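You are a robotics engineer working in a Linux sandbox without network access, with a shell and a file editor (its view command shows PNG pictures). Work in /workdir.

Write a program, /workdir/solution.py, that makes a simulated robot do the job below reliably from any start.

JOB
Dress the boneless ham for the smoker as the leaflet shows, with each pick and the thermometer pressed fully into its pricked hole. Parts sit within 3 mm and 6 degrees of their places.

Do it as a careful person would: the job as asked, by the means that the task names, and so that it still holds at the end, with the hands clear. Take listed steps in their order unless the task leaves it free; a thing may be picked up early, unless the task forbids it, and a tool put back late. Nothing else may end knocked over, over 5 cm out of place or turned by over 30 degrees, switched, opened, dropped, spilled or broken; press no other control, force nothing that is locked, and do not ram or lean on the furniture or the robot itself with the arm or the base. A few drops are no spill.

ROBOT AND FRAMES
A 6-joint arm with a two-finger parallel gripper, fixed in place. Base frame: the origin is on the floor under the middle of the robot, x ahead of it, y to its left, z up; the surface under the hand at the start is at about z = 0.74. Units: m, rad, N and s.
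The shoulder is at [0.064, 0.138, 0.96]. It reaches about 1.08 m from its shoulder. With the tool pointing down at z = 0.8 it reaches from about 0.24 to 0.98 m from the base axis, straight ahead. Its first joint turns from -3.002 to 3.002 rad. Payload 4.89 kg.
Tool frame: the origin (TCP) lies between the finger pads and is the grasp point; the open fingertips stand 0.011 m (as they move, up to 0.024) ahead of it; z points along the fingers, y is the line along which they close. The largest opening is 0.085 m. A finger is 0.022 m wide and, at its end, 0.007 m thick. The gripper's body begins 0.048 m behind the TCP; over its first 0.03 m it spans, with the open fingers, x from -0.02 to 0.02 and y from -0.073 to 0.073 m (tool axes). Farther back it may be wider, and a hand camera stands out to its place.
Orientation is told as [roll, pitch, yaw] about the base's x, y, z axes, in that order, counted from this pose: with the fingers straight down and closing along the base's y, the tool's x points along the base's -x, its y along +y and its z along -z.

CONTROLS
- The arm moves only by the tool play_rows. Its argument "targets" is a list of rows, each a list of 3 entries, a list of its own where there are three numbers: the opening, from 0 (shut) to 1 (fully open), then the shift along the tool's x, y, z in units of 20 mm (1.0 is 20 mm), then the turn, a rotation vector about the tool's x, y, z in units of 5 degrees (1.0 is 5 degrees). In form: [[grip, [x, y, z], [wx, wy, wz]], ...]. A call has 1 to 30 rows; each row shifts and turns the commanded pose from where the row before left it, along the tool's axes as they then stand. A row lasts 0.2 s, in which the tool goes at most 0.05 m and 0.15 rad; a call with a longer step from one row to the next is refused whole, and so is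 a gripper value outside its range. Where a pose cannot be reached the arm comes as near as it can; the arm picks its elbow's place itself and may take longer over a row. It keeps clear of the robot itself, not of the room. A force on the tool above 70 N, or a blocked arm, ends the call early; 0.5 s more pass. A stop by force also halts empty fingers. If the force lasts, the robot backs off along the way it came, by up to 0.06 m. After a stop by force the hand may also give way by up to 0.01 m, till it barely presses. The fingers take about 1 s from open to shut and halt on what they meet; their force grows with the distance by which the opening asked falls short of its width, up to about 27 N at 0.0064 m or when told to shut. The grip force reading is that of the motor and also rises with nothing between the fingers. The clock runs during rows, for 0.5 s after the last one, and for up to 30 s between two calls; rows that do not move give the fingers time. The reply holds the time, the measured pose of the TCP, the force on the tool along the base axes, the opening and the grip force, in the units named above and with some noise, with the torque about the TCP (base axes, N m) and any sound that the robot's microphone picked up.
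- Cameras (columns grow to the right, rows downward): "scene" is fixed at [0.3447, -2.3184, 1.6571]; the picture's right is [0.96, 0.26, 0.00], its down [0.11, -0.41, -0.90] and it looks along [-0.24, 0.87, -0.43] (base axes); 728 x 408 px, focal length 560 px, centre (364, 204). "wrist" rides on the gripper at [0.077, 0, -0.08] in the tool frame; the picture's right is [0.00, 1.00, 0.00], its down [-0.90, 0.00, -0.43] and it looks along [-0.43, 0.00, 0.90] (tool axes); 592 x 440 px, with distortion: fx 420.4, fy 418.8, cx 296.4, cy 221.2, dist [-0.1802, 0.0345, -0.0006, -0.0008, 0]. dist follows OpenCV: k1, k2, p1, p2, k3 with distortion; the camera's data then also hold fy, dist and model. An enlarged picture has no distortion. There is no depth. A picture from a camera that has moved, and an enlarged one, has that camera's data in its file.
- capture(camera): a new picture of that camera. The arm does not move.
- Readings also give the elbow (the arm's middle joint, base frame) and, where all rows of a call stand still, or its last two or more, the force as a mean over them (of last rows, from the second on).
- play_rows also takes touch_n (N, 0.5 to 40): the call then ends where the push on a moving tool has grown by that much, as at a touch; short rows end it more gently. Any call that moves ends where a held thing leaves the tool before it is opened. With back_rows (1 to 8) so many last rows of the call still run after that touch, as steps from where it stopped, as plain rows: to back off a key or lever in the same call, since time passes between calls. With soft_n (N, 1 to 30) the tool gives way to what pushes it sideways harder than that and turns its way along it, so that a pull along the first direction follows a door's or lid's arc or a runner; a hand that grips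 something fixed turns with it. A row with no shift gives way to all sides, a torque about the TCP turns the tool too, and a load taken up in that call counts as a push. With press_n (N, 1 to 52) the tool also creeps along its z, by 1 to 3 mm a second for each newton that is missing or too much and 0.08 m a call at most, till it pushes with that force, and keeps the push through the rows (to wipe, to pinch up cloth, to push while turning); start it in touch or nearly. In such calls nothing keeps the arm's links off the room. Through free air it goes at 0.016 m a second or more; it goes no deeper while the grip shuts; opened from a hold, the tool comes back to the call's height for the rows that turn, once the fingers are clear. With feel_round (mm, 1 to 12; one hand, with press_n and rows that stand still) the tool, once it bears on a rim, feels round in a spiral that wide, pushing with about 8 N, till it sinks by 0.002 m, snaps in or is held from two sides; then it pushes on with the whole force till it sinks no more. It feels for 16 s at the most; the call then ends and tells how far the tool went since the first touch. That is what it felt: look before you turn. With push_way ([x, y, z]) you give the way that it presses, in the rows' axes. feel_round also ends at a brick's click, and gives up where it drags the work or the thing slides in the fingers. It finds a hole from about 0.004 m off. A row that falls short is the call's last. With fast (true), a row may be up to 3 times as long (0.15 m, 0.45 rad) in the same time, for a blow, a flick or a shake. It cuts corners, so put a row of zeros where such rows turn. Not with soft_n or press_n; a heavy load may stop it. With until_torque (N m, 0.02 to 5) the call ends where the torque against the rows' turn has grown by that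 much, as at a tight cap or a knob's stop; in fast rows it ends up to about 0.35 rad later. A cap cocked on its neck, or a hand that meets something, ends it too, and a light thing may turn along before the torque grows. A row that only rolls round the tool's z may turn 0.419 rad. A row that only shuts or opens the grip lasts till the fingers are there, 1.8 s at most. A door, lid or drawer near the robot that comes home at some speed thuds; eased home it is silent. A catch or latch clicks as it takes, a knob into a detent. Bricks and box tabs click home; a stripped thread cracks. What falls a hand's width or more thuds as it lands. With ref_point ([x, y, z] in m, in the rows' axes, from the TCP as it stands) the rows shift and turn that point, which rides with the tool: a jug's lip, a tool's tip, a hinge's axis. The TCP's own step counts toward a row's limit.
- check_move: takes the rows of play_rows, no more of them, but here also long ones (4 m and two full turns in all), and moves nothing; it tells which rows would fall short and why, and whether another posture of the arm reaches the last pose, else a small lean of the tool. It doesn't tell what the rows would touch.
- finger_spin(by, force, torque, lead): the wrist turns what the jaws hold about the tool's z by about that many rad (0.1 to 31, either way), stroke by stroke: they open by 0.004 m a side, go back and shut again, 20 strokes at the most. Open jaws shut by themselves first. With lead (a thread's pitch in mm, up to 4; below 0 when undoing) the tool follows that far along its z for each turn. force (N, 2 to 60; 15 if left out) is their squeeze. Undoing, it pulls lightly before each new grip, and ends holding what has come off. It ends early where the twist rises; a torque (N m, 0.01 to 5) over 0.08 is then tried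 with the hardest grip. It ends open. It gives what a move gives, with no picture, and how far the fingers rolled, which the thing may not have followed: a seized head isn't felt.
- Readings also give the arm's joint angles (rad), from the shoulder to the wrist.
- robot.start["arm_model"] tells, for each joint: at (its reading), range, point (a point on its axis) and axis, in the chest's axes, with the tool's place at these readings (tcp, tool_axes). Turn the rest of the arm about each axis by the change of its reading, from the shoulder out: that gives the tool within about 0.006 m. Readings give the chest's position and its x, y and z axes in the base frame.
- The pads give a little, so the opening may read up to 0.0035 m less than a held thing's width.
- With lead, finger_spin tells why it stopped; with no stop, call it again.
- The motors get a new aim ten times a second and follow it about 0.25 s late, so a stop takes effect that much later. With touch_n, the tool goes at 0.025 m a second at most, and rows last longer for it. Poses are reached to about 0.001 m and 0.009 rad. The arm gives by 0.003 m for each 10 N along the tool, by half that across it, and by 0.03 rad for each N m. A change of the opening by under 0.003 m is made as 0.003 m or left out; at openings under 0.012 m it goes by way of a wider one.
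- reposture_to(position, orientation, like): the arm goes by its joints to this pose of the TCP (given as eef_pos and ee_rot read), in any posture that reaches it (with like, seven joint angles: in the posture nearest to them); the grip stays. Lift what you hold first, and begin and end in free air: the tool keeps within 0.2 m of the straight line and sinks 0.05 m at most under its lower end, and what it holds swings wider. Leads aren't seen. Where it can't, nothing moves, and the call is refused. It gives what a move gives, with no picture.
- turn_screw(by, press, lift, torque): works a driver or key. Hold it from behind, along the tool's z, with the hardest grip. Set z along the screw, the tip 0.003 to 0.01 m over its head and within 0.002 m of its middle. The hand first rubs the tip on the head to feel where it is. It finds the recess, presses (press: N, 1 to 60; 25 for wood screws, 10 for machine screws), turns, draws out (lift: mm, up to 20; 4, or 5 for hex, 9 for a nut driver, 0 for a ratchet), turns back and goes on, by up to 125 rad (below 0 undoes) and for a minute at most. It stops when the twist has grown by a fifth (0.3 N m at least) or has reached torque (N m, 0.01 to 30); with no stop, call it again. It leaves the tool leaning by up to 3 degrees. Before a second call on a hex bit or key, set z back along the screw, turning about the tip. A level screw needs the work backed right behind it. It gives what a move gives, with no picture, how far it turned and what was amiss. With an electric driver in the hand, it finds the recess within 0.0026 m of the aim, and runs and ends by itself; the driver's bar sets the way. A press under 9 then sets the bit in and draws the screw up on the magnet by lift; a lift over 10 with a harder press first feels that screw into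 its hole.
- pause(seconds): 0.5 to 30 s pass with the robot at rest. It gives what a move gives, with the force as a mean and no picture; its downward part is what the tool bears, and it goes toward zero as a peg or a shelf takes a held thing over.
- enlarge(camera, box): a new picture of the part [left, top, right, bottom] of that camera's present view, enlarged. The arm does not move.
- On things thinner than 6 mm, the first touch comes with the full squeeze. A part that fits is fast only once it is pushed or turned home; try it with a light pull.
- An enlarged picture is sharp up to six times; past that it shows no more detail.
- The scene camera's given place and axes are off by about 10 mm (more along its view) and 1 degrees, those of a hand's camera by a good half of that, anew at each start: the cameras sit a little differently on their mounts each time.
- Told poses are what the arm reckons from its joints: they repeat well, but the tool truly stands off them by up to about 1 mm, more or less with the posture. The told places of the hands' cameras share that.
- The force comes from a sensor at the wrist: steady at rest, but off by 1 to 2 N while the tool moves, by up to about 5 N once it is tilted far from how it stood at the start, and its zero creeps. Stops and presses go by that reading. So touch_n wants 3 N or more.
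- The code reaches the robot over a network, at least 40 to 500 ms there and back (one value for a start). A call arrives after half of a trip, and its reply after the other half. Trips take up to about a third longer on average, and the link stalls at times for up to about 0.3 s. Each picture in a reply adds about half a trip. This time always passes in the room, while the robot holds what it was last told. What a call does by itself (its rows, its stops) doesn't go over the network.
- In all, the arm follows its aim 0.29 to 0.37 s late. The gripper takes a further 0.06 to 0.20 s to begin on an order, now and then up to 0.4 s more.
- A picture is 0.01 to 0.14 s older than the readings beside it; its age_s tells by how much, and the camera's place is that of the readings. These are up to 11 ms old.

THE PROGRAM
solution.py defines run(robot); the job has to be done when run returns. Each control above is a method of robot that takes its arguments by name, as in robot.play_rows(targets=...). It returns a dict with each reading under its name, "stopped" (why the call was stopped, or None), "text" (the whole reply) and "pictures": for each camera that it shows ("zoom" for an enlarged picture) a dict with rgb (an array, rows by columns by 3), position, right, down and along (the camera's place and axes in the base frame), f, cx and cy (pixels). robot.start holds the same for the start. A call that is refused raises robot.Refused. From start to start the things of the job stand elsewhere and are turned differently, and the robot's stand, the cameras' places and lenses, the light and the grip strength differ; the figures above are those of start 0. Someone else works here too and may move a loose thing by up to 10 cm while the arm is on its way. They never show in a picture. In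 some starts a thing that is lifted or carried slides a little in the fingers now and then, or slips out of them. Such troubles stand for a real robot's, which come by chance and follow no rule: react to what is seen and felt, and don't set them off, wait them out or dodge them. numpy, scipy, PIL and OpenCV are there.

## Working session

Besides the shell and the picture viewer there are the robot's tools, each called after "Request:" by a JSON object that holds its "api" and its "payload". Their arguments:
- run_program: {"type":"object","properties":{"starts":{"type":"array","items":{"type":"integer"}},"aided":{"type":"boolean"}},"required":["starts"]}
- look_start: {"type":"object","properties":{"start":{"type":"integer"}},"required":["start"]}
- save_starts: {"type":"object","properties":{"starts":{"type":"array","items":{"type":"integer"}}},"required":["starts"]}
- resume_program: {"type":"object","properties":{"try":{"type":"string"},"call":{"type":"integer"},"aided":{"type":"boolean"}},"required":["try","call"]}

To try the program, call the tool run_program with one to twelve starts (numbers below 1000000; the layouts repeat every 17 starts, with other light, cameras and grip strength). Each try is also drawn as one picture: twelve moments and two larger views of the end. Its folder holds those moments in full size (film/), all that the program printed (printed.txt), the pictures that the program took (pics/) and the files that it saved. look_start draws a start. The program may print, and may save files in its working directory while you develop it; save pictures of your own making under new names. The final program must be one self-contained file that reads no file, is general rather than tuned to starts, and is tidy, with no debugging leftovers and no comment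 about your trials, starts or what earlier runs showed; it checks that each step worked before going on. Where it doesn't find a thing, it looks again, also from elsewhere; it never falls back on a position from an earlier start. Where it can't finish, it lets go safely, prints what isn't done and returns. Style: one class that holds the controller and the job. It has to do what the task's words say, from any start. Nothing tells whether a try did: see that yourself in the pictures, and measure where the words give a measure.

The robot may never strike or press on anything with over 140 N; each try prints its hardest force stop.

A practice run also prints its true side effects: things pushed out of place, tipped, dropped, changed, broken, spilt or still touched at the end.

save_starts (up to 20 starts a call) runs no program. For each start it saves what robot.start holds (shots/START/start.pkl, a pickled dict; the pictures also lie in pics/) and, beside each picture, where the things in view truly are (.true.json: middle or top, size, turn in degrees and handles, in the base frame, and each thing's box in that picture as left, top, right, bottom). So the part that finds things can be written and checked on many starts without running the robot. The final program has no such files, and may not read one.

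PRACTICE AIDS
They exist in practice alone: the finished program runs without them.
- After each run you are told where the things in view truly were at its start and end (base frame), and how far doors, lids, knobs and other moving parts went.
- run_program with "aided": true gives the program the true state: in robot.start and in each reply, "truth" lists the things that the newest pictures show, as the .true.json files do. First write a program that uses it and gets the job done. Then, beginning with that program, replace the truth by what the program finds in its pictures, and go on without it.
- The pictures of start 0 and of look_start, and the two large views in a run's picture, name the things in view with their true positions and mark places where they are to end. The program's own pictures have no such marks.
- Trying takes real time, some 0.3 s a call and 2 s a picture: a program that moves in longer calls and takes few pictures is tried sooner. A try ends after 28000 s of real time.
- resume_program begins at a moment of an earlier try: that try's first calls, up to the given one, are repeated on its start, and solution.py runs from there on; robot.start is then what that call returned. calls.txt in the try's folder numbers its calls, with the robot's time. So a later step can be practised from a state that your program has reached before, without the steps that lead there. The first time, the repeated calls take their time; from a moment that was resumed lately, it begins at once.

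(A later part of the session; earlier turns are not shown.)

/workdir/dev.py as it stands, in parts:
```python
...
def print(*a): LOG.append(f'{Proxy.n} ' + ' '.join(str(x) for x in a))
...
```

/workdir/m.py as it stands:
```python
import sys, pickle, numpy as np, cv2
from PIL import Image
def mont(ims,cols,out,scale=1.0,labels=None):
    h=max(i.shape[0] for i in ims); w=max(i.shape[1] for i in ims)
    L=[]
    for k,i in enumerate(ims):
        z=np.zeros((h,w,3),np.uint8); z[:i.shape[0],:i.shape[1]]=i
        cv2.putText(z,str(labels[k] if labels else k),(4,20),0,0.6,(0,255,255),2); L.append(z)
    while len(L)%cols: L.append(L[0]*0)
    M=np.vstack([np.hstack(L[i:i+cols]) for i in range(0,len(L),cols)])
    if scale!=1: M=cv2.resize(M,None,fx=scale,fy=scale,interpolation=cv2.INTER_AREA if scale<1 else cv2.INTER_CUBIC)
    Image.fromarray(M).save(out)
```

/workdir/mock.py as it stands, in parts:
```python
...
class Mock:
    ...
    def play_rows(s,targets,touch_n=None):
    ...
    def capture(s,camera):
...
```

Request:
{"api": "run_program", "payload": {"starts": [0,1,3,4,7,10,12,15], "aided": true}}

```text
start 0: the program ran to its end; ended at 1530 s after 575 calls; force stops 0; side effects: none; picture: runs/015_start0/film.png
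truly, at the start (base frame, m): pineapple ring middle [0.292, 0.712, 0.758], turned -76.0 degrees; pineapple ring middle [0.216, 0.457, 0.758], turned 38.0 degrees; pineapple ring middle [0.129, 0.563, 0.758], turned -64.0 degrees; cherry pick middle [0.623, 0.045, 0.753], turned 93.0 degrees; cherry pick middle [0.557, 0.285, 0.764], turned -53.0 degrees; cherry pick middle [0.578, 0.093, 0.764], turned -2.0 degrees; cherry pick middle [0.726, 0.263, 0.764], turned -12.0 degrees; kumquat pick middle [0.41, 0.138, 0.75], turned 97.0 degrees; kumquat pick middle [0.523, 0.06, 0.752], turned -48.0 degrees; kumquat pick middle [0.452, 0.18, 0.762], turned 125.0 degrees; kumquat pick middle [0.618, 0.348, 0.764], turned 115.0 degrees; meat thermometer middle [0.678, 0.118, 0.758], turned 179.0 degrees; carving board middle [0.422, 0.387, 0.773], turned -45.0 degrees; boneless ham middle [0.429, 0.394, 0.797], turned -45.0 degrees
truly, at the end (base frame, m): pineapple ring middle [0.371, 0.394, 0.848], turned 3.0 degrees; pineapple ring middle [0.429, 0.336, 0.848], turned -115.0 degrees; pineapple ring middle [0.431, 0.452, 0.848], turned -7.0 degrees; pineapple ring middle [0.489, 0.394, 0.848], turned -102.0 degrees; cherry pick middle [0.429, 0.335, 0.842], turned 49.0 degrees; cherry pick middle [0.371, 0.394, 0.842], turned 111.0 degrees; cherry pick middle [0.429, 0.453, 0.842], turned 157.0 degrees; cherry pick middle [0.488, 0.394, 0.842], turned 162.0 degrees; kumquat pick middle [0.371, 0.453, 0.846], turned -171.0 degrees; kumquat pick middle [0.483, 0.448, 0.846], turned 150.0 degrees; kumquat pick middle [0.488, 0.335, 0.846], turned 125.0 degrees; kumquat pick middle [0.376, 0.34, 0.846], turned 100.0 degrees; meat thermometer middle [0.429, 0.394,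 0.845], turned -168.0 degrees; boneless ham middle [0.429, 0.394, 0.797], turned -45.0 degrees; carving board middle [0.422, 0.387, 0.773], turned -45.0 degrees; ham garnish leaflet middle [0.604, 0.619, 0.873], turned -50.0 degrees
truly, parts that move: brown carton left wall turns from 90 (shut) to 0 (open) degrees: 2 at the start, 2 to 2 on the way, 2 at the end; brown carton left bottom flap turns from 90 (shut) to 0 (open) degrees: 0 at the start, 0 to 0 on the way, 0 at the end; brown carton front bottom flap turns from 90 (shut) to 0 (open) degrees: 0 at the start, 0 to 0 on the way, 0 at the end; brown carton back bottom flap turns from 90 (shut) to 0 (open) degrees: 0 at the start, 0 to 0 on the way, 0 at the end; brown carton back wall turns from 90 (shut) to 0 (open) degrees: 178 at the start, 178 to 178 on the way, 178 at the end

start 1: the program ran to its end; ended at 1116 s after 475 calls; force stops 0; side effects: none; picture: runs/015_start1/film.png
truly, at the start (base frame, m): pineapple ring middle [0.329, 0.531, 0.758], turned 140.0 degrees; pineapple ring middle [0.226, 0.583, 0.758], turned -82.0 degrees; pineapple ring middle [0.184, 0.468, 0.758], turned 103.0 degrees; cherry pick middle [0.5, 0.046, 0.752], turned -144.0 degrees; cherry pick middle [0.506, 0.117, 0.764], turned 35.0 degrees; cherry pick middle [0.652, 0.199, 0.792], turned -45.0 degrees; cherry pick middle [0.733, 0.275, 0.764], turned -120.0 degrees; kumquat pick middle [0.656, 0.058, 0.762], turned 111.0 degrees; kumquat pick middle [0.593, 0.004, 0.762], turned -177.0 degrees; kumquat pick middle [0.714, 0.028, 0.764], turned -179.0 degrees; kumquat pick middle [0.769, 0.122, 0.764], turned -61.0 degrees; meat thermometer middle [0.834, 0.006, 0.751], turned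 -82.0 degrees; boneless ham middle [0.5, 0.323, 0.797], turned -45.0 degrees; carving board middle [0.493, 0.316, 0.773], turned -45.0 degrees
truly, at the end (base frame, m): pineapple ring middle [0.501, 0.265, 0.848], turned 21.0 degrees; pineapple ring middle [0.5, 0.382, 0.848], turned 95.0 degrees; pineapple ring middle [0.443, 0.322, 0.848], turned -127.0 degrees; pineapple ring middle [0.559, 0.323, 0.848], turned 65.0 degrees; cherry pick middle [0.5, 0.264, 0.842], turned 29.0 degrees; cherry pick middle [0.5, 0.382, 0.842], turned 137.0 degrees; cherry pick middle [0.559, 0.323, 0.842], turned -25.0 degrees; cherry pick middle [0.441, 0.323, 0.842], turned 69.0 degrees; kumquat pick middle [0.446, 0.269, 0.846], turned 114.0 degrees; kumquat pick middle [0.554, 0.377, 0.846], turned -164.0 degrees; kumquat pick middle [0.441, 0.382, 0.846], turned -175.0 degrees; kumquat pick middle [0.559, 0.264, 0.846], turned -82.0 degrees; meat thermometer middle [0.5, 0.323, 0.845], turned -70.0 degrees; boneless ham middle [0.5, 0.323, 0.797], turned -45.0 degrees; carving board middle [0.493, 0.316, 0.773], turned -45.0 degrees; ham garnish leaflet middle [0.724, 0.52, 0.873], turned -53.0 degrees
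truly, parts that move: brown carton left bottom flap turns from 90 (shut) to 0 (open) degrees: 0 at the start, 0 to 0 on the way, 0 at the end; brown carton left wall turns from 90 (shut) to 0 (open) degrees: 2 at the start, 2 to 2 on the way, 2 at the end; brown carton front bottom flap turns from 90 (shut) to 0 (open) degrees: 0 at the start, 0 to 0 on the way, 0 at the end; brown carton back bottom flap turns from 90 (shut) to 0 (open) degrees: 0 at the start, 0 to 0 on the way, 0 at the end; brown carton back wall turns from 90 (shut) to 0 (open) degrees: 178 at the start, 178 to 178 on the way, 178 at the end

start 3: the program ran to its end; ended at 1035 s after 427 calls; force stops 0; side effects: garnish cherry3 broken; picture: runs/015_start3/film.png
truly, at the start (base frame, m): pineapple ring middle [0.47, 0.724, 0.758], turned 50.0 degrees; pineapple ring middle [0.368, 0.798, 0.758], turned -139.0 degrees; pineapple ring middle [0.313, 0.699, 0.758], turned -95.0 degrees; pineapple ring middle [0.396, 0.405, 0.756], turned -23.0 degrees; cherry pick middle [0.677, 0.318, 0.764], turned 132.0 degrees; cherry pick middle [0.523, 0.235, 0.752], turned -5.0 degrees; cherry pick middle [0.717, 0.173, 0.764], turned -33.0 degrees; cherry pick middle [0.804, 0.343, 0.764], turned -58.0 degrees; kumquat pick middle [0.481, 0.243, 0.752], turned -80.0 degrees; kumquat pick middle [0.705, 0.229, 0.764], turned 109.0 degrees; kumquat pick middle [0.838, 0.232, 0.751], turned -130.0 degrees; kumquat pick middle [0.792, 0.437, 0.764], turned -16.0 degrees; meat thermometer middle [0.661, 0.207, 0.763], turned 28.0 degrees; boneless ham middle [0.535, 0.5, 0.797], turned -45.0 degrees; carving board middle [0.528, 0.493, 0.773], turned -45.0 degrees
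truly, at the end (base frame, m): pineapple ring middle [0.477, 0.5, 0.848], turned 34.0 degrees; pineapple ring middle [0.537, 0.442, 0.848], turned -163.0 degrees; pineapple ring middle [0.536, 0.558, 0.848], turned -140.0 degrees; pineapple ring middle [0.596, 0.5, 0.848], turned 6.0 degrees; cherry pick middle [0.677, 0.318, 0.764], turned 132.0 degrees; kumquat pick middle [0.481, 0.243, 0.752], turned -80.0 degrees; kumquat pick middle [0.705, 0.229, 0.764], turned 108.0 degrees; kumquat pick middle [0.838, 0.232, 0.751], turned -130.0 degrees; kumquat pick middle [0.792, 0.437, 0.764], turned -16.0 degrees; meat thermometer middle [0.661, 0.207, 0.763], turned 28.0 degrees; carving board middle [0.528, 0.493, 0.773], turned -45.0 degrees; boneless ham middle [0.535, 0.5, 0.797], turned -45.0 degrees; ham garnish leaflet middle [0.692, 0.757, 0.873], turned -45.0 degrees
truly, parts that move: brown carton left bottom flap turns from 90 (shut) to 0 (open) degrees: 0 at the start, 0 to 0 on the way, 0 at the end; brown carton front bottom flap turns from 90 (shut) to 0 (open) degrees: 0 at the start, 0 to 0 on the way, 0 at the end; brown carton back bottom flap turns from 90 (shut) to 0 (open) degrees: 0 at the start, 0 to 0 on the way, 0 at the end

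start 4: the program ran to its end; ended at 1437 s after 594 calls; force stops 0; side effects: garnish gauge is still touched; picture: runs/015_start4/film.png
truly, at the start (base frame, m): pineapple ring middle [0.32, 0.641, 0.758], turned -106.0 degrees; pineapple ring middle [0.213, 0.706, 0.758], turned -157.0 degrees; pineapple ring middle [0.179, 0.521, 0.758], turned 160.0 degrees; pineapple ring middle [0.113, 0.659, 0.758], turned -60.0 degrees; cherry pick middle [0.501, 0.109, 0.764], turned -160.0 degrees; cherry pick middle [0.432, 0.193, 0.764], turned 5.0 degrees; cherry pick middle [0.546, 0.305, 0.792], turned -45.0 degrees; cherry pick middle [0.66, 0.268, 0.764], turned -25.0 degrees; kumquat pick middle [0.598, 0.229, 0.762], turned -42.0 degrees; kumquat pick middle [0.592, 0.127, 0.764], turned -27.0 degrees; kumquat pick middle [0.409, 0.157, 0.752], turned -123.0 degrees; kumquat pick middle [0.702, 0.372, 0.752], turned 33.0 degrees; meat thermometer middle [0.659, 0.132, 0.758], turned -168.0 degrees; boneless ham middle [0.394, 0.429, 0.797], turned -45.0 degrees; carving board middle [0.387, 0.422, 0.773], turned -45.0 degrees; ham garnish leaflet middle [0.591, 0.636, 0.873], turned -41.0 degrees
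truly, at the end (base frame, m): pineapple ring middle [0.394, 0.37, 0.848], turned -129.0 degrees; pineapple ring middle [0.453, 0.43, 0.848], turned -98.0 degrees; cherry pick middle [0.394, 0.371, 0.842], turned 86.0 degrees; kumquat pick middle [0.34, 0.375, 0.846], turned -108.0 degrees; kumquat pick middle [0.453, 0.371, 0.846], turned 176.0 degrees; kumquat pick middle [0.448, 0.483, 0.846], turned -72.0 degrees; meat thermometer middle [0.655, 0.128, 0.967], turned -103.0 degrees

start 7: the program ran to its end; ended at 752 s after 301 calls; force stops 0; side effects: garnish cherry1 is still touched; picture: runs/015_start7/film.png
truly, at the start (base frame, m): pineapple ring middle [0.452, 0.634, 0.758], turned 25.0 degrees; pineapple ring middle [0.25, 0.485, 0.757], turned -60.0 degrees; pineapple ring middle [0.344, 0.528, 0.758], turned -45.0 degrees; pineapple ring middle [0.333, 0.672, 0.758], turned 78.0 degrees; cherry pick middle [0.704, 0.163, 0.764], turned -177.0 degrees; cherry pick middle [0.721, 0.079, 0.764], turned 155.0 degrees; cherry pick middle [0.597, 0.172, 0.764], turned 47.0 degrees; kumquat pick middle [0.522, 0.212, 0.76], turned -19.0 degrees; kumquat pick middle [0.627, 0.07, 0.752], turned -156.0 degrees; kumquat pick middle [0.781, 0.366, 0.764], turned -146.0 degrees; meat thermometer middle [0.815, 0.168, 0.758], turned 84.0 degrees
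truly, at the end (base frame, m): pineapple ring middle [0.477, 0.43, 0.848], turned 57.0 degrees; pineapple ring middle [0.595, 0.43, 0.848], turned -101.0 degrees; pineapple ring middle [0.536, 0.371, 0.848], turned -45.0 degrees; cherry pick middle [0.704, 0.163, 0.764], turned -177.0 degrees; cherry pick middle [0.731, 0.22, 0.845], turned 49.0 degrees; cherry pick middle [0.597, 0.172, 0.764], turned 47.0 degrees; cherry pick middle [0.789, 0.237, 0.764], turned -87.0 degrees; kumquat pick middle [0.522, 0.212, 0.76], turned -19.0 degrees; kumquat pick middle [0.643, 0.225, 0.762], turned -40.0 degrees; kumquat pick middle [0.627, 0.07, 0.752], turned -156.0 degrees; kumquat pick middle [0.781, 0.366, 0.764], turned -146.0 degrees; meat thermometer middle [0.818, 0.168, 0.757], turned 16.0 degrees; carving board middle [0.528, 0.422, 0.773], turned -45.0 degrees; boneless ham middle [0.535, 0.429, 0.797], turned -45.0 degrees

start 10: the program ran to its end; ended at 557 s after 250 calls; force stops 0; side effects: garnish cherry0 broken; garnish cherry0 is still touched; picture: runs/015_start10/film.png
truly, at the start (base frame, m): pineapple ring middle [0.39, 0.716, 0.758], turned -45.0 degrees; pineapple ring middle [0.327, 0.846, 0.758], turned 79.0 degrees; pineapple ring middle [0.313, 0.484, 0.756], turned -150.0 degrees; cherry pick middle [0.63, 0.24, 0.764], turned -99.0 degrees; cherry pick middle [0.666, 0.202, 0.764], turned -154.0 degrees; cherry pick middle [0.57, 0.208, 0.752], turned 31.0 degrees; kumquat pick middle [0.665, 0.262, 0.764], turned 103.0 degrees; kumquat pick middle [0.444, 0.334, 0.752], turned -178.0 degrees; kumquat pick middle [0.776, 0.197, 0.752], turned -2.0 degrees; kumquat pick middle [0.791, 0.352, 0.764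], turned 167.0 degrees; meat thermometer middle [0.535, 0.271, 0.758], turned 34.0 degrees
truly, at the end (base frame, m): pineapple ring middle [0.5, 0.477, 0.848], turned -68.0 degrees; pineapple ring middle [0.442, 0.535, 0.848], turned 30.0 degrees; pineapple ring middle [0.501, 0.593, 0.848], turned 57.0 degrees; pineapple ring middle [0.559, 0.535, 0.848], turned 174.0 degrees; cherry pick middle [0.628, 0.398, 0.973], turned 139.0 degrees; cherry pick middle [0.5, 0.594, 0.842], turned 155.0 degrees; cherry pick middle [0.559, 0.535, 0.842], turned 25.0 degrees; cherry pick middle [0.67, 0.471, 0.764], turned -55.0 degrees; kumquat pick middle [0.664, 0.263, 0.762], turned 105.0 degrees; kumquat pick middle [0.444, 0.334, 0.752], turned -178.0 degrees; kumquat pick middle [0.776, 0.197, 0.752], turned -2.0 degrees; kumquat pick middle [0.791, 0.352, 0.764], turned 167.0 degrees; meat thermometer middle [0.534, 0.274, 0.757], turned 102.0 degrees; boneless ham middle [0.5, 0.535, 0.797], turned -45.0 degrees; carving board middle [0.493, 0.528, 0.773], turned -45.0 degrees; ham garnish leaflet middle [0.709, 0.736, 0.873], turned -47.0 degrees

start 12: the program ran to its end; ended at 933 s after 407 calls; force stops 0; side effects: none; picture: runs/015_start12/film.png
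truly, at the start (base frame, m): pineapple ring middle [0.286, 0.635, 0.758], turned -28.0 degrees; pineapple ring middle [0.164, 0.718, 0.758], turned -174.0 degrees; pineapple ring middle [0.154, 0.464, 0.758], turned 91.0 degrees; pineapple ring middle [0.085, 0.639, 0.758], turned 140.0 degrees; cherry pick middle [0.643, 0.089, 0.752], turned -57.0 degrees; cherry pick middle [0.503, 0.263, 0.792], turned -45.0 degrees; cherry pick middle [0.695, 0.123, 0.752], turned 133.0 degrees; cherry pick middle [0.697, 0.318, 0.764], turned -33.0 degrees; kumquat pick middle [0.46, 0.117, 0.752], turned 70.0 degrees; kumquat pick middle [0.472, 0.138, 0.764], turned 78.0 degrees; kumquat pick middle [0.404, 0.157, 0.752], turned -161.0 degrees; kumquat pick middle [0.618, 0.392, 0.764], turned 20.0 degrees; meat thermometer middle [0.556, 0.109, 0.757], turned -158.0 degrees; boneless ham middle [0.394, 0.429, 0.797], turned -45.0 degrees; carving board middle [0.387, 0.422, 0.773], turned -45.0 degrees; ham garnish leaflet middle [0.56, 0.675, 0.873], turned -38.0 degrees
truly, at the end (base frame, m): pineapple ring middle [0.336, 0.43, 0.848], turned -73.0 degrees; pineapple ring middle [0.394, 0.488, 0.848], turned -173.0 degrees; pineapple ring middle [0.452, 0.43, 0.848], turned 62.0 degrees; pineapple ring middle [0.395, 0.37, 0.848], turned 117.0 degrees; cherry pick middle [0.453, 0.429, 0.842], turned 160.0 degrees; cherry pick middle [0.335, 0.429, 0.842], turned -23.0 degrees; cherry pick middle [0.394, 0.488, 0.842], turned 164.0 degrees; cherry pick middle [0.394, 0.371, 0.842], turned 121.0 degrees; kumquat pick middle [0.34, 0.376, 0.846], turned -121.0 degrees; kumquat pick middle [0.453, 0.371, 0.846], turned 159.0 degrees; kumquat pick middle [0.335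, 0.488, 0.846], turned 151.0 degrees; kumquat pick middle [0.448, 0.483, 0.846], turned 124.0 degrees; meat thermometer middle [0.394, 0.429, 0.845], turned -146.0 degrees; boneless ham middle [0.394, 0.429, 0.797], turned -45.0 degrees; carving board middle [0.387, 0.422, 0.773], turned -45.0 degrees; ham garnish leaflet middle [0.56, 0.675, 0.873], turned -38.0 degrees

start 15: the program ran to its end; ended at 1216 s after 479 calls; force stops 0; side effects: none; picture: runs/015_start15/film.png
truly, at the start (base frame, m): pineapple ring middle [0.342, 0.585, 0.758], turned 145.0 degrees; pineapple ring middle [0.193, 0.675, 0.758], turned -74.0 degrees; pineapple ring middle [0.238, 0.493, 0.758], turned -45.0 degrees; pineapple ring middle [0.085, 0.537, 0.758], turned 138.0 degrees; cherry pick middle [0.445, 0.174, 0.764], turned 55.0 degrees; cherry pick middle [0.539, 0.228, 0.792], turned -45.0 degrees; cherry pick middle [0.46, 0.068, 0.752], turned -49.0 degrees; cherry pick middle [0.61, 0.407, 0.764], turned -92.0 degrees; kumquat pick middle [0.616, 0.11, 0.762], turned 96.0 degrees; kumquat pick middle [0.424, 0.136, 0.752], turned -68.0 degrees; kumquat pick middle [0.498, 0.073, 0.752], turned -172.0 degrees; kumquat pick middle [0.75, 0.218, 0.764], turned -136.0 degrees; meat thermometer middle [0.723, 0.03, 0.751], turned -80.0 degrees; boneless ham middle [0.429, 0.394, 0.797], turned -45.0 degrees; carving board middle [0.422, 0.387, 0.773], turned -45.0 degrees
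truly, at the end (base frame, m): pineapple ring middle [0.429, 0.453, 0.848], turned 161.0 degrees; pineapple ring middle [0.489, 0.394, 0.848], turned -111.0 degrees; pineapple ring middle [0.43, 0.334, 0.848], turned -75.0 degrees; pineapple ring middle [0.37, 0.394, 0.848], turned 71.0 degrees; cherry pick middle [0.371, 0.394, 0.842], turned 163.0 degrees; cherry pick middle [0.429, 0.453, 0.842], turned -15.0 degrees; cherry pick middle [0.488, 0.394, 0.842], turned 99.0 degrees; cherry pick middle [0.429, 0.335, 0.842], turned 159.0 degrees; kumquat pick middle [0.371, 0.453, 0.846], turned -175.0 degrees; kumquat pick middle [0.483, 0.448, 0.846], turned 169.0 degrees; kumquat pick middle [0.376, 0.34, 0.846], turned -73.0 degrees; kumquat pick middle [0.488, 0.335, 0.846], turned 145.0 degrees; meat thermometer middle [0.43, 0.394, 0.845], turned -57.0 degrees; boneless ham middle [0.429, 0.394, 0.797], turned -45.0 degrees; carving board middle [0.422, 0.387, 0.773], turned -45.0 degrees; ham garnish leaflet middle [0.64, 0.594, 0.873], turned -45.0 degrees
truly, parts that move: brown carton left bottom flap turns from 90 (shut) to 0 (open) degrees: 0 at the start, 0 to 0 on the way, 0 at the end; brown carton front bottom flap turns from 90 (shut) to 0 (open) degrees: 0 at the start, 0 to 0 on the way, 0 at the end; brown carton left wall turns from 90 (shut) to 0 (open) degrees: 2 at the start, 2 to 2 on the way, 2 at the end; brown carton back bottom flap turns from 90 (shut) to 0 (open) degrees: 0 at the start, 0 to 0 on the way, 0 at the end
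```

```bash
cd /workdir && cp solution.py tmp/sol015.py && python sm.py 015 0 1 12 15
```

```text
015_start0 575 end t=1530 real 2212 cpu 204 |  28rDm 47rDm 66rDm 87rDm 110cPm 133cPm 156cPmmm 187cPmmmmmmxmm 237cLw12 253cPm 276cPm 299cPmmm 330cLw71 346cPm 369cPmmm 404kPmm 434kPmmm 465kPmmm 496kPmmm 531tDmmxmxmm
     77   stop: stopped in row 2: the held thing left the tool; the commanded pose is now the measured one F [0.  0.1 0.1]
     78   stop: stopped in row 2: the held thing left the tool; the commanded pose is now the measured one F [0.1 0.1 0.5]
     79   stop: stopped in row 2: the held thing left the tool; the commanded pose is now the measured one F [-0.2  0.2  0.3]
     127 measure m 0.41 lean 40 dat [-1.6 -0.1 -2.1] dtip [ 4.7 -2.9 -7.1] err [ 2.1 -0.2 -1.5] dtilt 1 tilt 10
     127 Trying again: the hand has no room to set the cherry in.
     150 measure m 0.41 lean 39 dat [-2.1 -0.2 -0.7] dtip [ 3.7  6.  -5.3] err [ 2.9  0.1 -1.3] dtilt 1 tilt 11
     150 Trying again: the hand has no room to set the cherry in.
     173 measure m 0.41 lean 39 dat [-2.5 -0.2 -1. ] dtip [ 3.4  0.6 -5.1] err [ 2.8  0.2 -1.3] dtilt 2 tilt 7
     175 measure m 0.44 lean 40 dat [0.1 0.  0.1] dtip [ 0.4  0.  -0.2] err [ 2.9 -0.  -1.5] dtilt -1 tilt 2
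     179 measure m 0.38 lean 38 dat [0.1 0.  0.1] dtip [-0.8  0.   0.8] err [ 2.6 -0.4 -1.1] dtilt -3 tilt 5
     270 measure m 0.45 lean 39 dat [-2.3 -0.2 -1.2] dtip [ 3.2 -7.8 -5.7] err [ 3.1 -0.5 -1.5] dtilt 1 tilt 12
     270 Trying again: the hand has no room to set the cherry in.
     293 measure m 0.43 lean 39 dat [-3.7 -0.2 -2.1] dtip [ 1.9 -7.6 -6.7] err [ 3.7 -0.1 -1.5] dtilt 1 tilt 12
     293 Trying again: the hand has no room to set the cherry in.
     363 measure m 0.45 lean 39 dat [-2.6 -0.2 -2.1] dtip [ 3.3  7.1 -6.9] err [ 2.7  0.4 -2.2] dtilt 1 tilt 12
     363 Trying again: the hand has no room to set the cherry in.
     392 measure m 0.27 lean 36 dat [-0.1 -0.2 -0.1] dtip [-0.7  0.3  0.3] err [ 0.5 -0.   0.1] dtilt -0 tilt 1
     545 measure m 0.47 lean 42 dat [-0.4 -0.  -0.3] dtip [-4.8 -0.3  3.9] err [-2.1 -2.4  1. ] dtilt -0 tilt 4
     552 measure m 0.48 lean 41 dat [0. 0. 0.] dtip [ 0.2 -0.1 -0.1] err [-1.8 -1.3  1.2] dtilt 0 tilt 0
     561 measure m 0.41 lean 42 dat [0.1 0.1 0.1] dtip [ 0.2 -0.   0. ] err [-2.1 -2.5  1.2] dtilt -1 tilt 1
015_start1 475 end t=1116 real 1650 cpu 172 |  26rDm 45rD 63rDm 82rDm 101rDm 125cDmm 151cPm 174cPmmm 205cPm 228cPmmm 259cPmmm 295kPmmm 326kPmmm 357kPmm 386kPmmmmm 425tL 441tDmm
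     57 Trying again: the hand has no room to set the ring in.
     121 released m0.60 off [ 1.1 -1.1  0. ] letgo [0.7 0.  0.3] err [-0.9 -0.2  0. ] dtilt 1 tilt 0
     168 Trying again: the hand has no room to set the cherry in.
     222 Trying again: the hand has no room to set the cherry in.
     345 measure m 0.38 lean 41 dat [ 0.2 -0.1  0.1] dtip [-0.7 -0.   0.9] err [-1.1  1.8 -1.5] dtilt -2 tilt 3
015_start12 407 end t=933 real 1424 cpu 166 |  26rDm 46rDm 65rDm 84rDm 108cPmmm 139cPmm 168cPmmm 199cDmm 229kPmmm 260kPmmm 291kPmmm 322kLw3 338kPmmm 375tDmm
015_start15 479 end t=1216 real 1777 cpu 191 |  26rDm 46rDm 65rDm 84rDmm 131rDm 155cPmmmmxmxmm 203cPm 228cDmm 254cPmmm 285cPmmm 320kPmmm 352kPmmm 383kPmmm 414kPmm 447tDmm
     37   stop: stopped in row 2: the held thing left the tool; the commanded pose is now the measured one F [-0.2  0.1  0.1]
     99 measure m 0.30 lean 1 dat [2.6 0.3 1.5] dtip [2.8 0.4 1.5] err [-2.5  0.4  4.9] dtilt 0 tilt 1
     101 measure m 0.28 lean 2 dat [ 0.7 -0.9  0.5] dtip [ 0.8 -1.   0.5] err [-3.3 -1.1  4.4] dtilt 1 tilt 1
     112 released m0.53 off [ 3.7  0.5 -0.3] letgo [-0.5 -0.4  3.4] err [ 0.5 -0.4  0.2] dtilt 1 tilt 0
     112 Trying again: the ring did not stay at its hole.
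     222 Trying again: the hand has no room to set the cherry in.
     271 measure m 0.39 lean 40 dat [-2.7  0.1 -0.7] dtip [ 3.6  0.5 -5.1] err [ 1.6  2.6 -0.5] dtilt 2 tilt 8
     273 measure m 0.44 lean 40 dat [-0. -0. -0.] dtip [ 0.5  0.  -0.5] err [1.1 2.4 0.2] dtilt -1 tilt 2
```

```bash
cd /workdir && python sm.py 015 3 4 7 10
```

```text
015_start3 427 end t=1035 real 1426 cpu 241 |  26rD 44rDm 63rDm 82rDmm 103rD 135rD 167rDm 190cPmm 219cPmmm 250cLw3 266cPm 290cPmmmm 324c 348c 372c 397c 421c
     38 Trying again: the hand has no room to set the ring in.
     103 released m0.61 off [1.5 0.5 0. ] letgo [0.3 0.6 0.4] err [-0.1  0.1  0.3] dtilt 1 tilt 0
     116   stop: stopped in row 8: the held thing left the tool; the commanded pose is now the measured one F [-0.4 -0.1  0.2]
     116   !! heard: thud
     117 Trying again: stopped in row 8: the held thing left the tool; the commanded pose is now the measured one.
     149 Trying again: the jaws missed the ring.
     284 Trying again: the hand has no room to set the cherry in.
     308 measure m 0.34 lean 24 dat [-0.3  0.6 -0.2] dtip [-4.7 -2.   1.9] err [ 1.5  1.9 -0.8] dtilt 1 tilt 6
     316 measure m 0.24 lean 40 dat [0.  0.6 0.1] dtip [ 4.  -0.8 -3.1] err [-0.9  0.3 -0.1] dtilt 6 tilt 0
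     330 Trying again: the hand has no room to grip the cherry.
     354 Trying again: the hand has no room to grip the cherry.
     378 Trying again: the hand has no room to grip the cherry.
     403 Trying again: the hand has no room to grip the cherry.
     427 Trying again: the hand has no room to grip the cherry.
         if s.troubles > MAXT: raise Abort()
015_start4 594 end t=1437 real 2021 cpu 241 |  26rDm 45rDm 64rDm 84rDm 107cDmm 133cPmmm 164cPmmm 195cPmmm 230kPmmm 261kPmxmxmm 300kPmm 329kLw79 362kLw79 394kLw79 427kLw79 459kLw79 491kLw79 523kLw79 539kPmmmm 577tD
     344 Trying again: the jaws missed the kumquat.
     376 Trying again: the jaws missed the kumquat.
     409 Trying again: the jaws missed the kumquat.
     441 Trying again: the jaws missed the kumquat.
     473 Trying again: the jaws missed the kumquat.
     505 Trying again: the jaws missed the kumquat.
     590 Trying again: the arm fell short.
     592 Trying again: the arm fell short.
     594 Trying again: the arm fell short.
         if s.troubles > MAXT: raise Abort()
015_start7 301 end t=752 real 1031 cpu 169 |  28rD 46rDm 65rDm 84rD 116r 140rD 158rDm 178r 196r 220r 245rD 263rDm 286cP
     40 Trying again: the hand has no room to set the ring in.
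     97   stop: stopped in row 11: the held thing left the tool; the commanded pose is now the measured on F [ 0.3  0.6 -0.5]
     98 Trying again: stopped in row 11: the held thing left the tool; the commanded pose is now the measured one.
     122 Trying again: the ring is no longer there.
     152 Trying again: the hand has no room to set the ring in.
     178 Trying again: no loose ring is to be seen.
     202 Trying again: the ring is no longer there.
     226 Trying again: the ring is no longer there.
     257 Trying again: the hand has no room to set the ring in.
     301 Trying again: the hand met something while it turned the pick.
         if s.troubles > MAXT: raise Abort()
015_start10 250 end t=557 real 833 cpu 110 |  28rD 46rDm 65rD 95rDm 114rDm 134rDm 159cPmmm 190cPmmm 221cP
     40 Trying again: the hand has no room to set the ring in.
     77 Trying again: the ring slipped out of the fingers.
     125   stop: stopped in row 2: the held thing left the tool; the commanded pose is now the measured one F [ 0.2 -0.1 -0.7]
     145   stop: stopped in row 2: the held thing left the tool; the commanded pose is now the measured one F [ 0.1  0.5 -0.5]
     176 measure m 0.40 lean 41 dat [-1.8 -0.1 -1.1] dtip [ 5.2 -2.8 -6.2] err [ 3.7 -0.9 -0.2] dtilt 4 tilt 8
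     178 measure m 0.42 lean 41 dat [0.1 0.  0.1] dtip [ 0.1 -0.   0.1] err [ 2.5 -1.1 -0.2] dtilt -3 tilt 3
     182 measure m 0.35 lean 41 dat [0. 0. 0.] dtip [ 0.3 -0.  -0.2] err [ 3.1 -1.2  0. ] dtilt -3 tilt 3
     237 Trying again: the hand has no room to set the cherry in.
     240 Trying again: the arm fell short.
     242 Trying again: the arm fell short.
     244 Trying again: the arm fell short.
     246 Trying again: the arm fell short.
     248 Trying again: the arm fell short.
     250 Trying again: the arm fell short.
         if s.troubles > MAXT: raise Abort()
```

```bash
cd /workdir && awk '$1>=221 && $1<=242' runs/015_start10/log.txt | cut -c1-170; echo; awk '$1>=250 && $1<=324' runs/015_start3/log.txt | cut -c1-170; echo;  awk '$1>=577 && $1<=592' runs/015_start4/log.txt | cut -c1-170; grep -i "broken" -r runs/015_start10/*.txt runs/015_start3/*.txt | head
```

```text
221 == advance cherry [3, 4] t=490
227 examine cherry m0.60 M2.04 err [ 1.2 -0.5  0.2] dtilt 0 tilt 101 moved [ 0.1  0.3 -0.3]
227 take cherry cost 8.1 P w 22 open 30 lean 101 ay -0.17 tilt 2 
230   feel 6.0 True [-0.   0.5  0.6] F [0.6 0.2 0.9]
234   last look 0.56 held w 18.0 asked 15.4 f 9.3
234 pivot
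237 Trying again: the hand has no room to set the cherry in.
239 lay down
240 Trying again: the arm fell short.
242 Trying again: the arm fell short.

250 == advance cherry [3, 4] t=583
256 examine cherry m0.55 M1.90 err [0.2 0.5 0.1] dtilt 0 tilt 101 moved [-0.1 -0.5  0.5]
256 take cherry cost 8.2 L w 3 open 17 lean -101 ay 0.00 tilt 0 
259   feel 6.0 True [-0.4  0.1  1.3] F [-0.6  0.  -0.4]
262   last look 0.50 held w 2.3 asked 0.1 f 28.4
262 lay down
264   feel 4.0 True [-0.8 -0.5  1.2] F [-0.1  0.5 -0.8]
266 == advance cherry [3, 4] t=633
272 examine cherry m0.49 M1.68 err [1.  0.7 0.7] dtilt 1 tilt 101 moved [ 0.4 -1.  -2.9]
272 take cherry cost 2.2 P w 22 open 36 lean 101 ay 0.17 tilt 2 
275   feel 6.0 True [-0.4  0.7 -0.3] F [-0.6  0.2 -0.1]
279   last look 0.41 held w 17.7 asked 15.4 f 6.0
279 pivot
284 measure m 0.29 lean 35 dat [-0.8 -0.4 -0.6] dtip [ 2.   1.8 -2.9] err [-0.6  0.6  0.6] dtilt 2 tilt 3
284 Trying again: the hand has no room to set the cherry in.
286 lay down
288   feel 4.0 True [-0.3 -1.4 -1. ] F [1.2 2.3 0.8]
290 == advance cherry [3, 4] t=702
296 examine cherry m0.45 M1.45 err [-0.1 -0.4 -0.8] dtilt 2 tilt 101 moved [ 2.9 -5.1 -4.2]
296 take cherry cost 1.8 P w 22 open 36 lean 103 ay 0.00 tilt 0 
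299   feel 6.0 True [ 0.1 -1.1 -0.8] F [-0.4  0.2  0.3]
303   last look 0.41 held w 18.3 asked 15.4 f 7.6
303 pivot
308 measure m 0.34 lean 24 dat [-0.3  0.6 -0.2] dtip [-4.7 -2.   1.9] err [ 1.5  1.9 -0.8] dtilt 1 tilt 6
310 measure m 0.36 lean 36 dat [-0.3  0.  -0.2] dtip [ 7.9  0.6 -4.8] err [ 0.4  0.8 -0.2] dtilt -0 tilt 12
312 measure m 0.37 lean 34 dat [-0.  -0.1 -0. ] dtip [-1.1 -0.1  0.7] err [ 0.2  0.8 -0.3] dtilt 1 tilt 1
314   feel 3.5 True [-0.9  0.1  0.2] F [-0.8 -1.5 -1. ]
315   feel 5.0 True [-0.5  0.3  0.6] F [-1.6 -2.7 -0.7]
316 measure m 0.24 lean 40 dat [0.  0.6 0.1] dtip [ 4.  -0.8 -3.1] err [-0.9  0.3 -0.1] dtilt 6 tilt 0
319 released m0.38 off [1.3 0.1 1.5] letgo [-0.4  0.3 18.6] err [2.2 0.9 0.7] dtilt 2 tilt 0
319 press proud 1.5
323   !! heard: snap
323   feel 17.0 False [-0.1  0.4 13.4] F [-0.8  0.1  0.2]
324 == advance cherry [4] t=781

577 inspect 12 -> 12 r0.61[-0.1  0.4  0.6] r0.61[0.5 0.2 0.5] r0.63[-0.   0.8  0.7] r0.64[0.4 0.4 0.4] c0.53[-0.1  0.3 -0.9] c0.57[ 0.2  0.5 -0.9] c0.63[-0.1  0.2  0.1] c
577 == advance thermometer [0] t=1400
583 examine thermometer m0.47 M1.69 err [0.7 0.3 0.2] dtilt -1 tilt 86 moved [-0.6 -0.2 -0.4]
583 take thermometer cost 0.9 D w 42 open 56 lean 35 ay 0.00 tilt 50 
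586   feel 6.0 True [-0.2 -0.2  0.4] F [-3.5  1.3 -0.9]
589   last look 0.47 held w 41.3 asked 38.7 f 20.9
590 Trying again: the arm fell short.
592 Trying again: the arm fell short.
```

View /workdir/runs/015_start10/film.png

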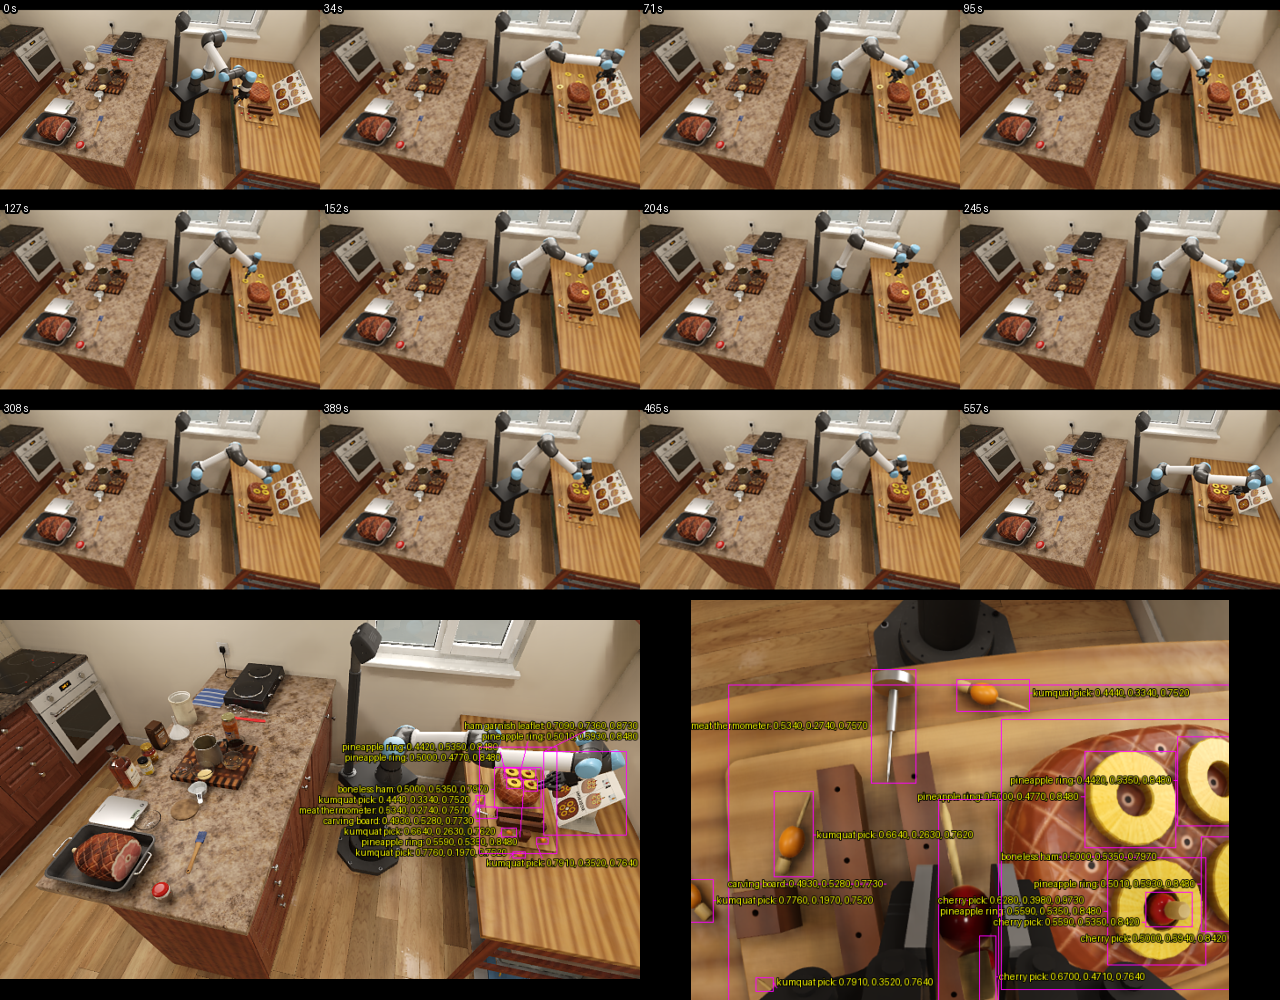

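```bash
cd /workdir && grep -h -A2 "take.* w \(12\|71\|79\|3\|10\) " runs/015_start*/log.txt | grep -v "^--" | grep "take\|held" | cut -c1-120 | head -30; grep -h "held w" runs/015_start*/log.txt | awk '{k=$9; n[k]++; if(!(k in lo)||$11<lo[k])lo[k]=$11; if($11>hi[k])hi[k]=$11; if(!(k in wl)||$7<wl[k])wl[k]=$7; if($7>wh[k])wh[k]=$7} END{for(k in n) print "asked",k,"n",n[k],"f",lo[k],hi[k],"w",wl[k],wh[k]}'
cat > solution.py <<'E'
def run(robot):
    z=[0,0,0]
    robot.capture(camera='wrist')
    for w in (22,18.7):
        r=robot.play_rows(targets=[[w/85,z,z]]*2); print(w,r['grip_width'],r['finger_force'],r['ft_force'],r['stopped'],[l for l in r['text'].split('\n') if 'heard' in l])
        robot.capture(camera='wrist')
E
```

```text
243 take cherry cost 7.4 L w 12 open 20 lean 103 ay 0.00 tilt 0 
249   last look 0.52 held w 11.2 asked 8.7 f 10.4
336 take cherry cost 16.2 L w 71 open 79 lean -121 ay 0.98 tilt 6 
342   last look 0.48 held w 69.1 asked 67.7 f 2.8
328 take kumquat cost 9.4 L w 3 open 17 lean -100 ay 0.00 tilt 15 
334   last look 0.50 held w 3.1 asked 0.1 f 39.5
256 take cherry cost 8.2 L w 3 open 17 lean -101 ay 0.00 tilt 0 
262   last look 0.50 held w 2.3 asked 0.1 f 28.4
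335 take kumquat cost 14.5 L w 79 open 85 lean 120 ay 0.98 tilt 1 
368 take kumquat cost 14.7 L w 79 open 85 lean 120 ay 0.98 tilt 1 
400 take kumquat cost 14.3 L w 79 open 85 lean 120 ay 0.98 tilt 1 
433 take kumquat cost 14.6 L w 79 open 85 lean -120 ay -0.98 tilt 2 
465 take kumquat cost 14.4 L w 79 open 85 lean 120 ay 0.98 tilt 0 
497 take kumquat cost 14.2 L w 79 open 85 lean -120 ay -0.98 tilt 2 
529 take kumquat cost 13.8 L w 79 open 85 lean -120 ay -0.98 tilt 1 
535   last look 0.51 held w 78.0 asked 75.7 f 7.3
asked 67.7 n 1 f 2.8 2.8 w 69.1 69.1
asked 15.4 n 3 f 6.0 9.3 w 17.7 18.3
asked 62.9 n 6 f 6.7 8.7 w 64.3 65.7
asked 66.2 n 35 f 2.1 6.2 w 67.1 68.0
asked 8.7 n 1 f 10.4 10.4 w 11.2 11.2
asked 18.7 n 53 f 3.7 9.3 w 20.4 21.7
asked 75.7 n 1 f 7.3 7.3 w 78.0 78.0
asked 0.1 n 2 f 28.4 39.5 w 2.3 3.1
asked 38.7 n 6 f 16.5 20.9 w 41.1 41.6
```

Request:
{"api": "resume_program", "payload": {"try": "015_start10", "call": 230}}

```text
start 10: the program ran to its end; ended at 520 s after 5 calls; force stops 0; side effects: garnish cherry0 broken; garnish kumquat0 is still touched; picture: runs/016_start10/film.png
truly, at the start (base frame, m): pineapple ring middle [0.39, 0.716, 0.758], turned -45.0 degrees; pineapple ring middle [0.327, 0.846, 0.758], turned 79.0 degrees; pineapple ring middle [0.313, 0.484, 0.756], turned -150.0 degrees; cherry pick middle [0.63, 0.24, 0.764], turned -99.0 degrees; cherry pick middle [0.666, 0.202, 0.764], turned -154.0 degrees; cherry pick middle [0.57, 0.208, 0.752], turned 31.0 degrees; kumquat pick middle [0.665, 0.262, 0.764], turned 103.0 degrees; kumquat pick middle [0.444, 0.334, 0.752], turned -178.0 degrees; kumquat pick middle [0.776, 0.197, 0.752], turned -2.0 degrees; kumquat pick middle [0.791, 0.352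, 0.764], turned 167.0 degrees; meat thermometer middle [0.535, 0.271, 0.758], turned 34.0 degrees
truly, at the end (base frame, m): pineapple ring middle [0.442, 0.535, 0.848], turned 30.0 degrees; pineapple ring middle [0.501, 0.593, 0.848], turned 57.0 degrees; pineapple ring middle [0.559, 0.535, 0.848], turned 174.0 degrees; cherry pick middle [0.629, 0.241, 0.764], turned -96.0 degrees; kumquat pick middle [0.663, 0.261, 0.761], turned 112.0 degrees; kumquat pick middle [0.776, 0.197, 0.752], turned -2.0 degrees; kumquat pick middle [0.791, 0.352, 0.764], turned 167.0 degrees; meat thermometer middle [0.534, 0.273, 0.757], turned 102.0 degrees; carving board middle [0.493, 0.528, 0.773], turned -45.0 degrees; boneless ham middle [0.5, 0.535, 0.797], turned -45.0 degrees
22 0.0221 0.1 [-1.4, 0.6, 0.1] None []
18.7 0.0271 0.1 [-0.4, 0.5, -1.4] None []
```

```bash
cd /workdir && cat runs/016_start10/calls.txt | tail -8; ls runs/016_start10/pics | tail -8; python - <<'E'
from m import *
import glob
fs=sorted(glob.glob('runs/016_start10/pics/*_wrist.png'))
mont([np.array(Image.open(f).convert('RGB'))[140:440,146:446] for f in fs[-6:]],3,'tmp/a.png',scale=1.7,labels=[f.split('/')[-1][:3] for f in fs[-6:]])
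E
```

```text
228 512.4 s play_rows
229 512.4 s capture
230 516.1 s play_rows
231 516.1 s capture
232 517.7 s play_rows
233 517.7 s capture
234 519.6 s play_rows
235 519.7 s capture
269_wrist.json
269_wrist.png
272_wrist.json
272_wrist.png
274_wrist.json
274_wrist.png
```

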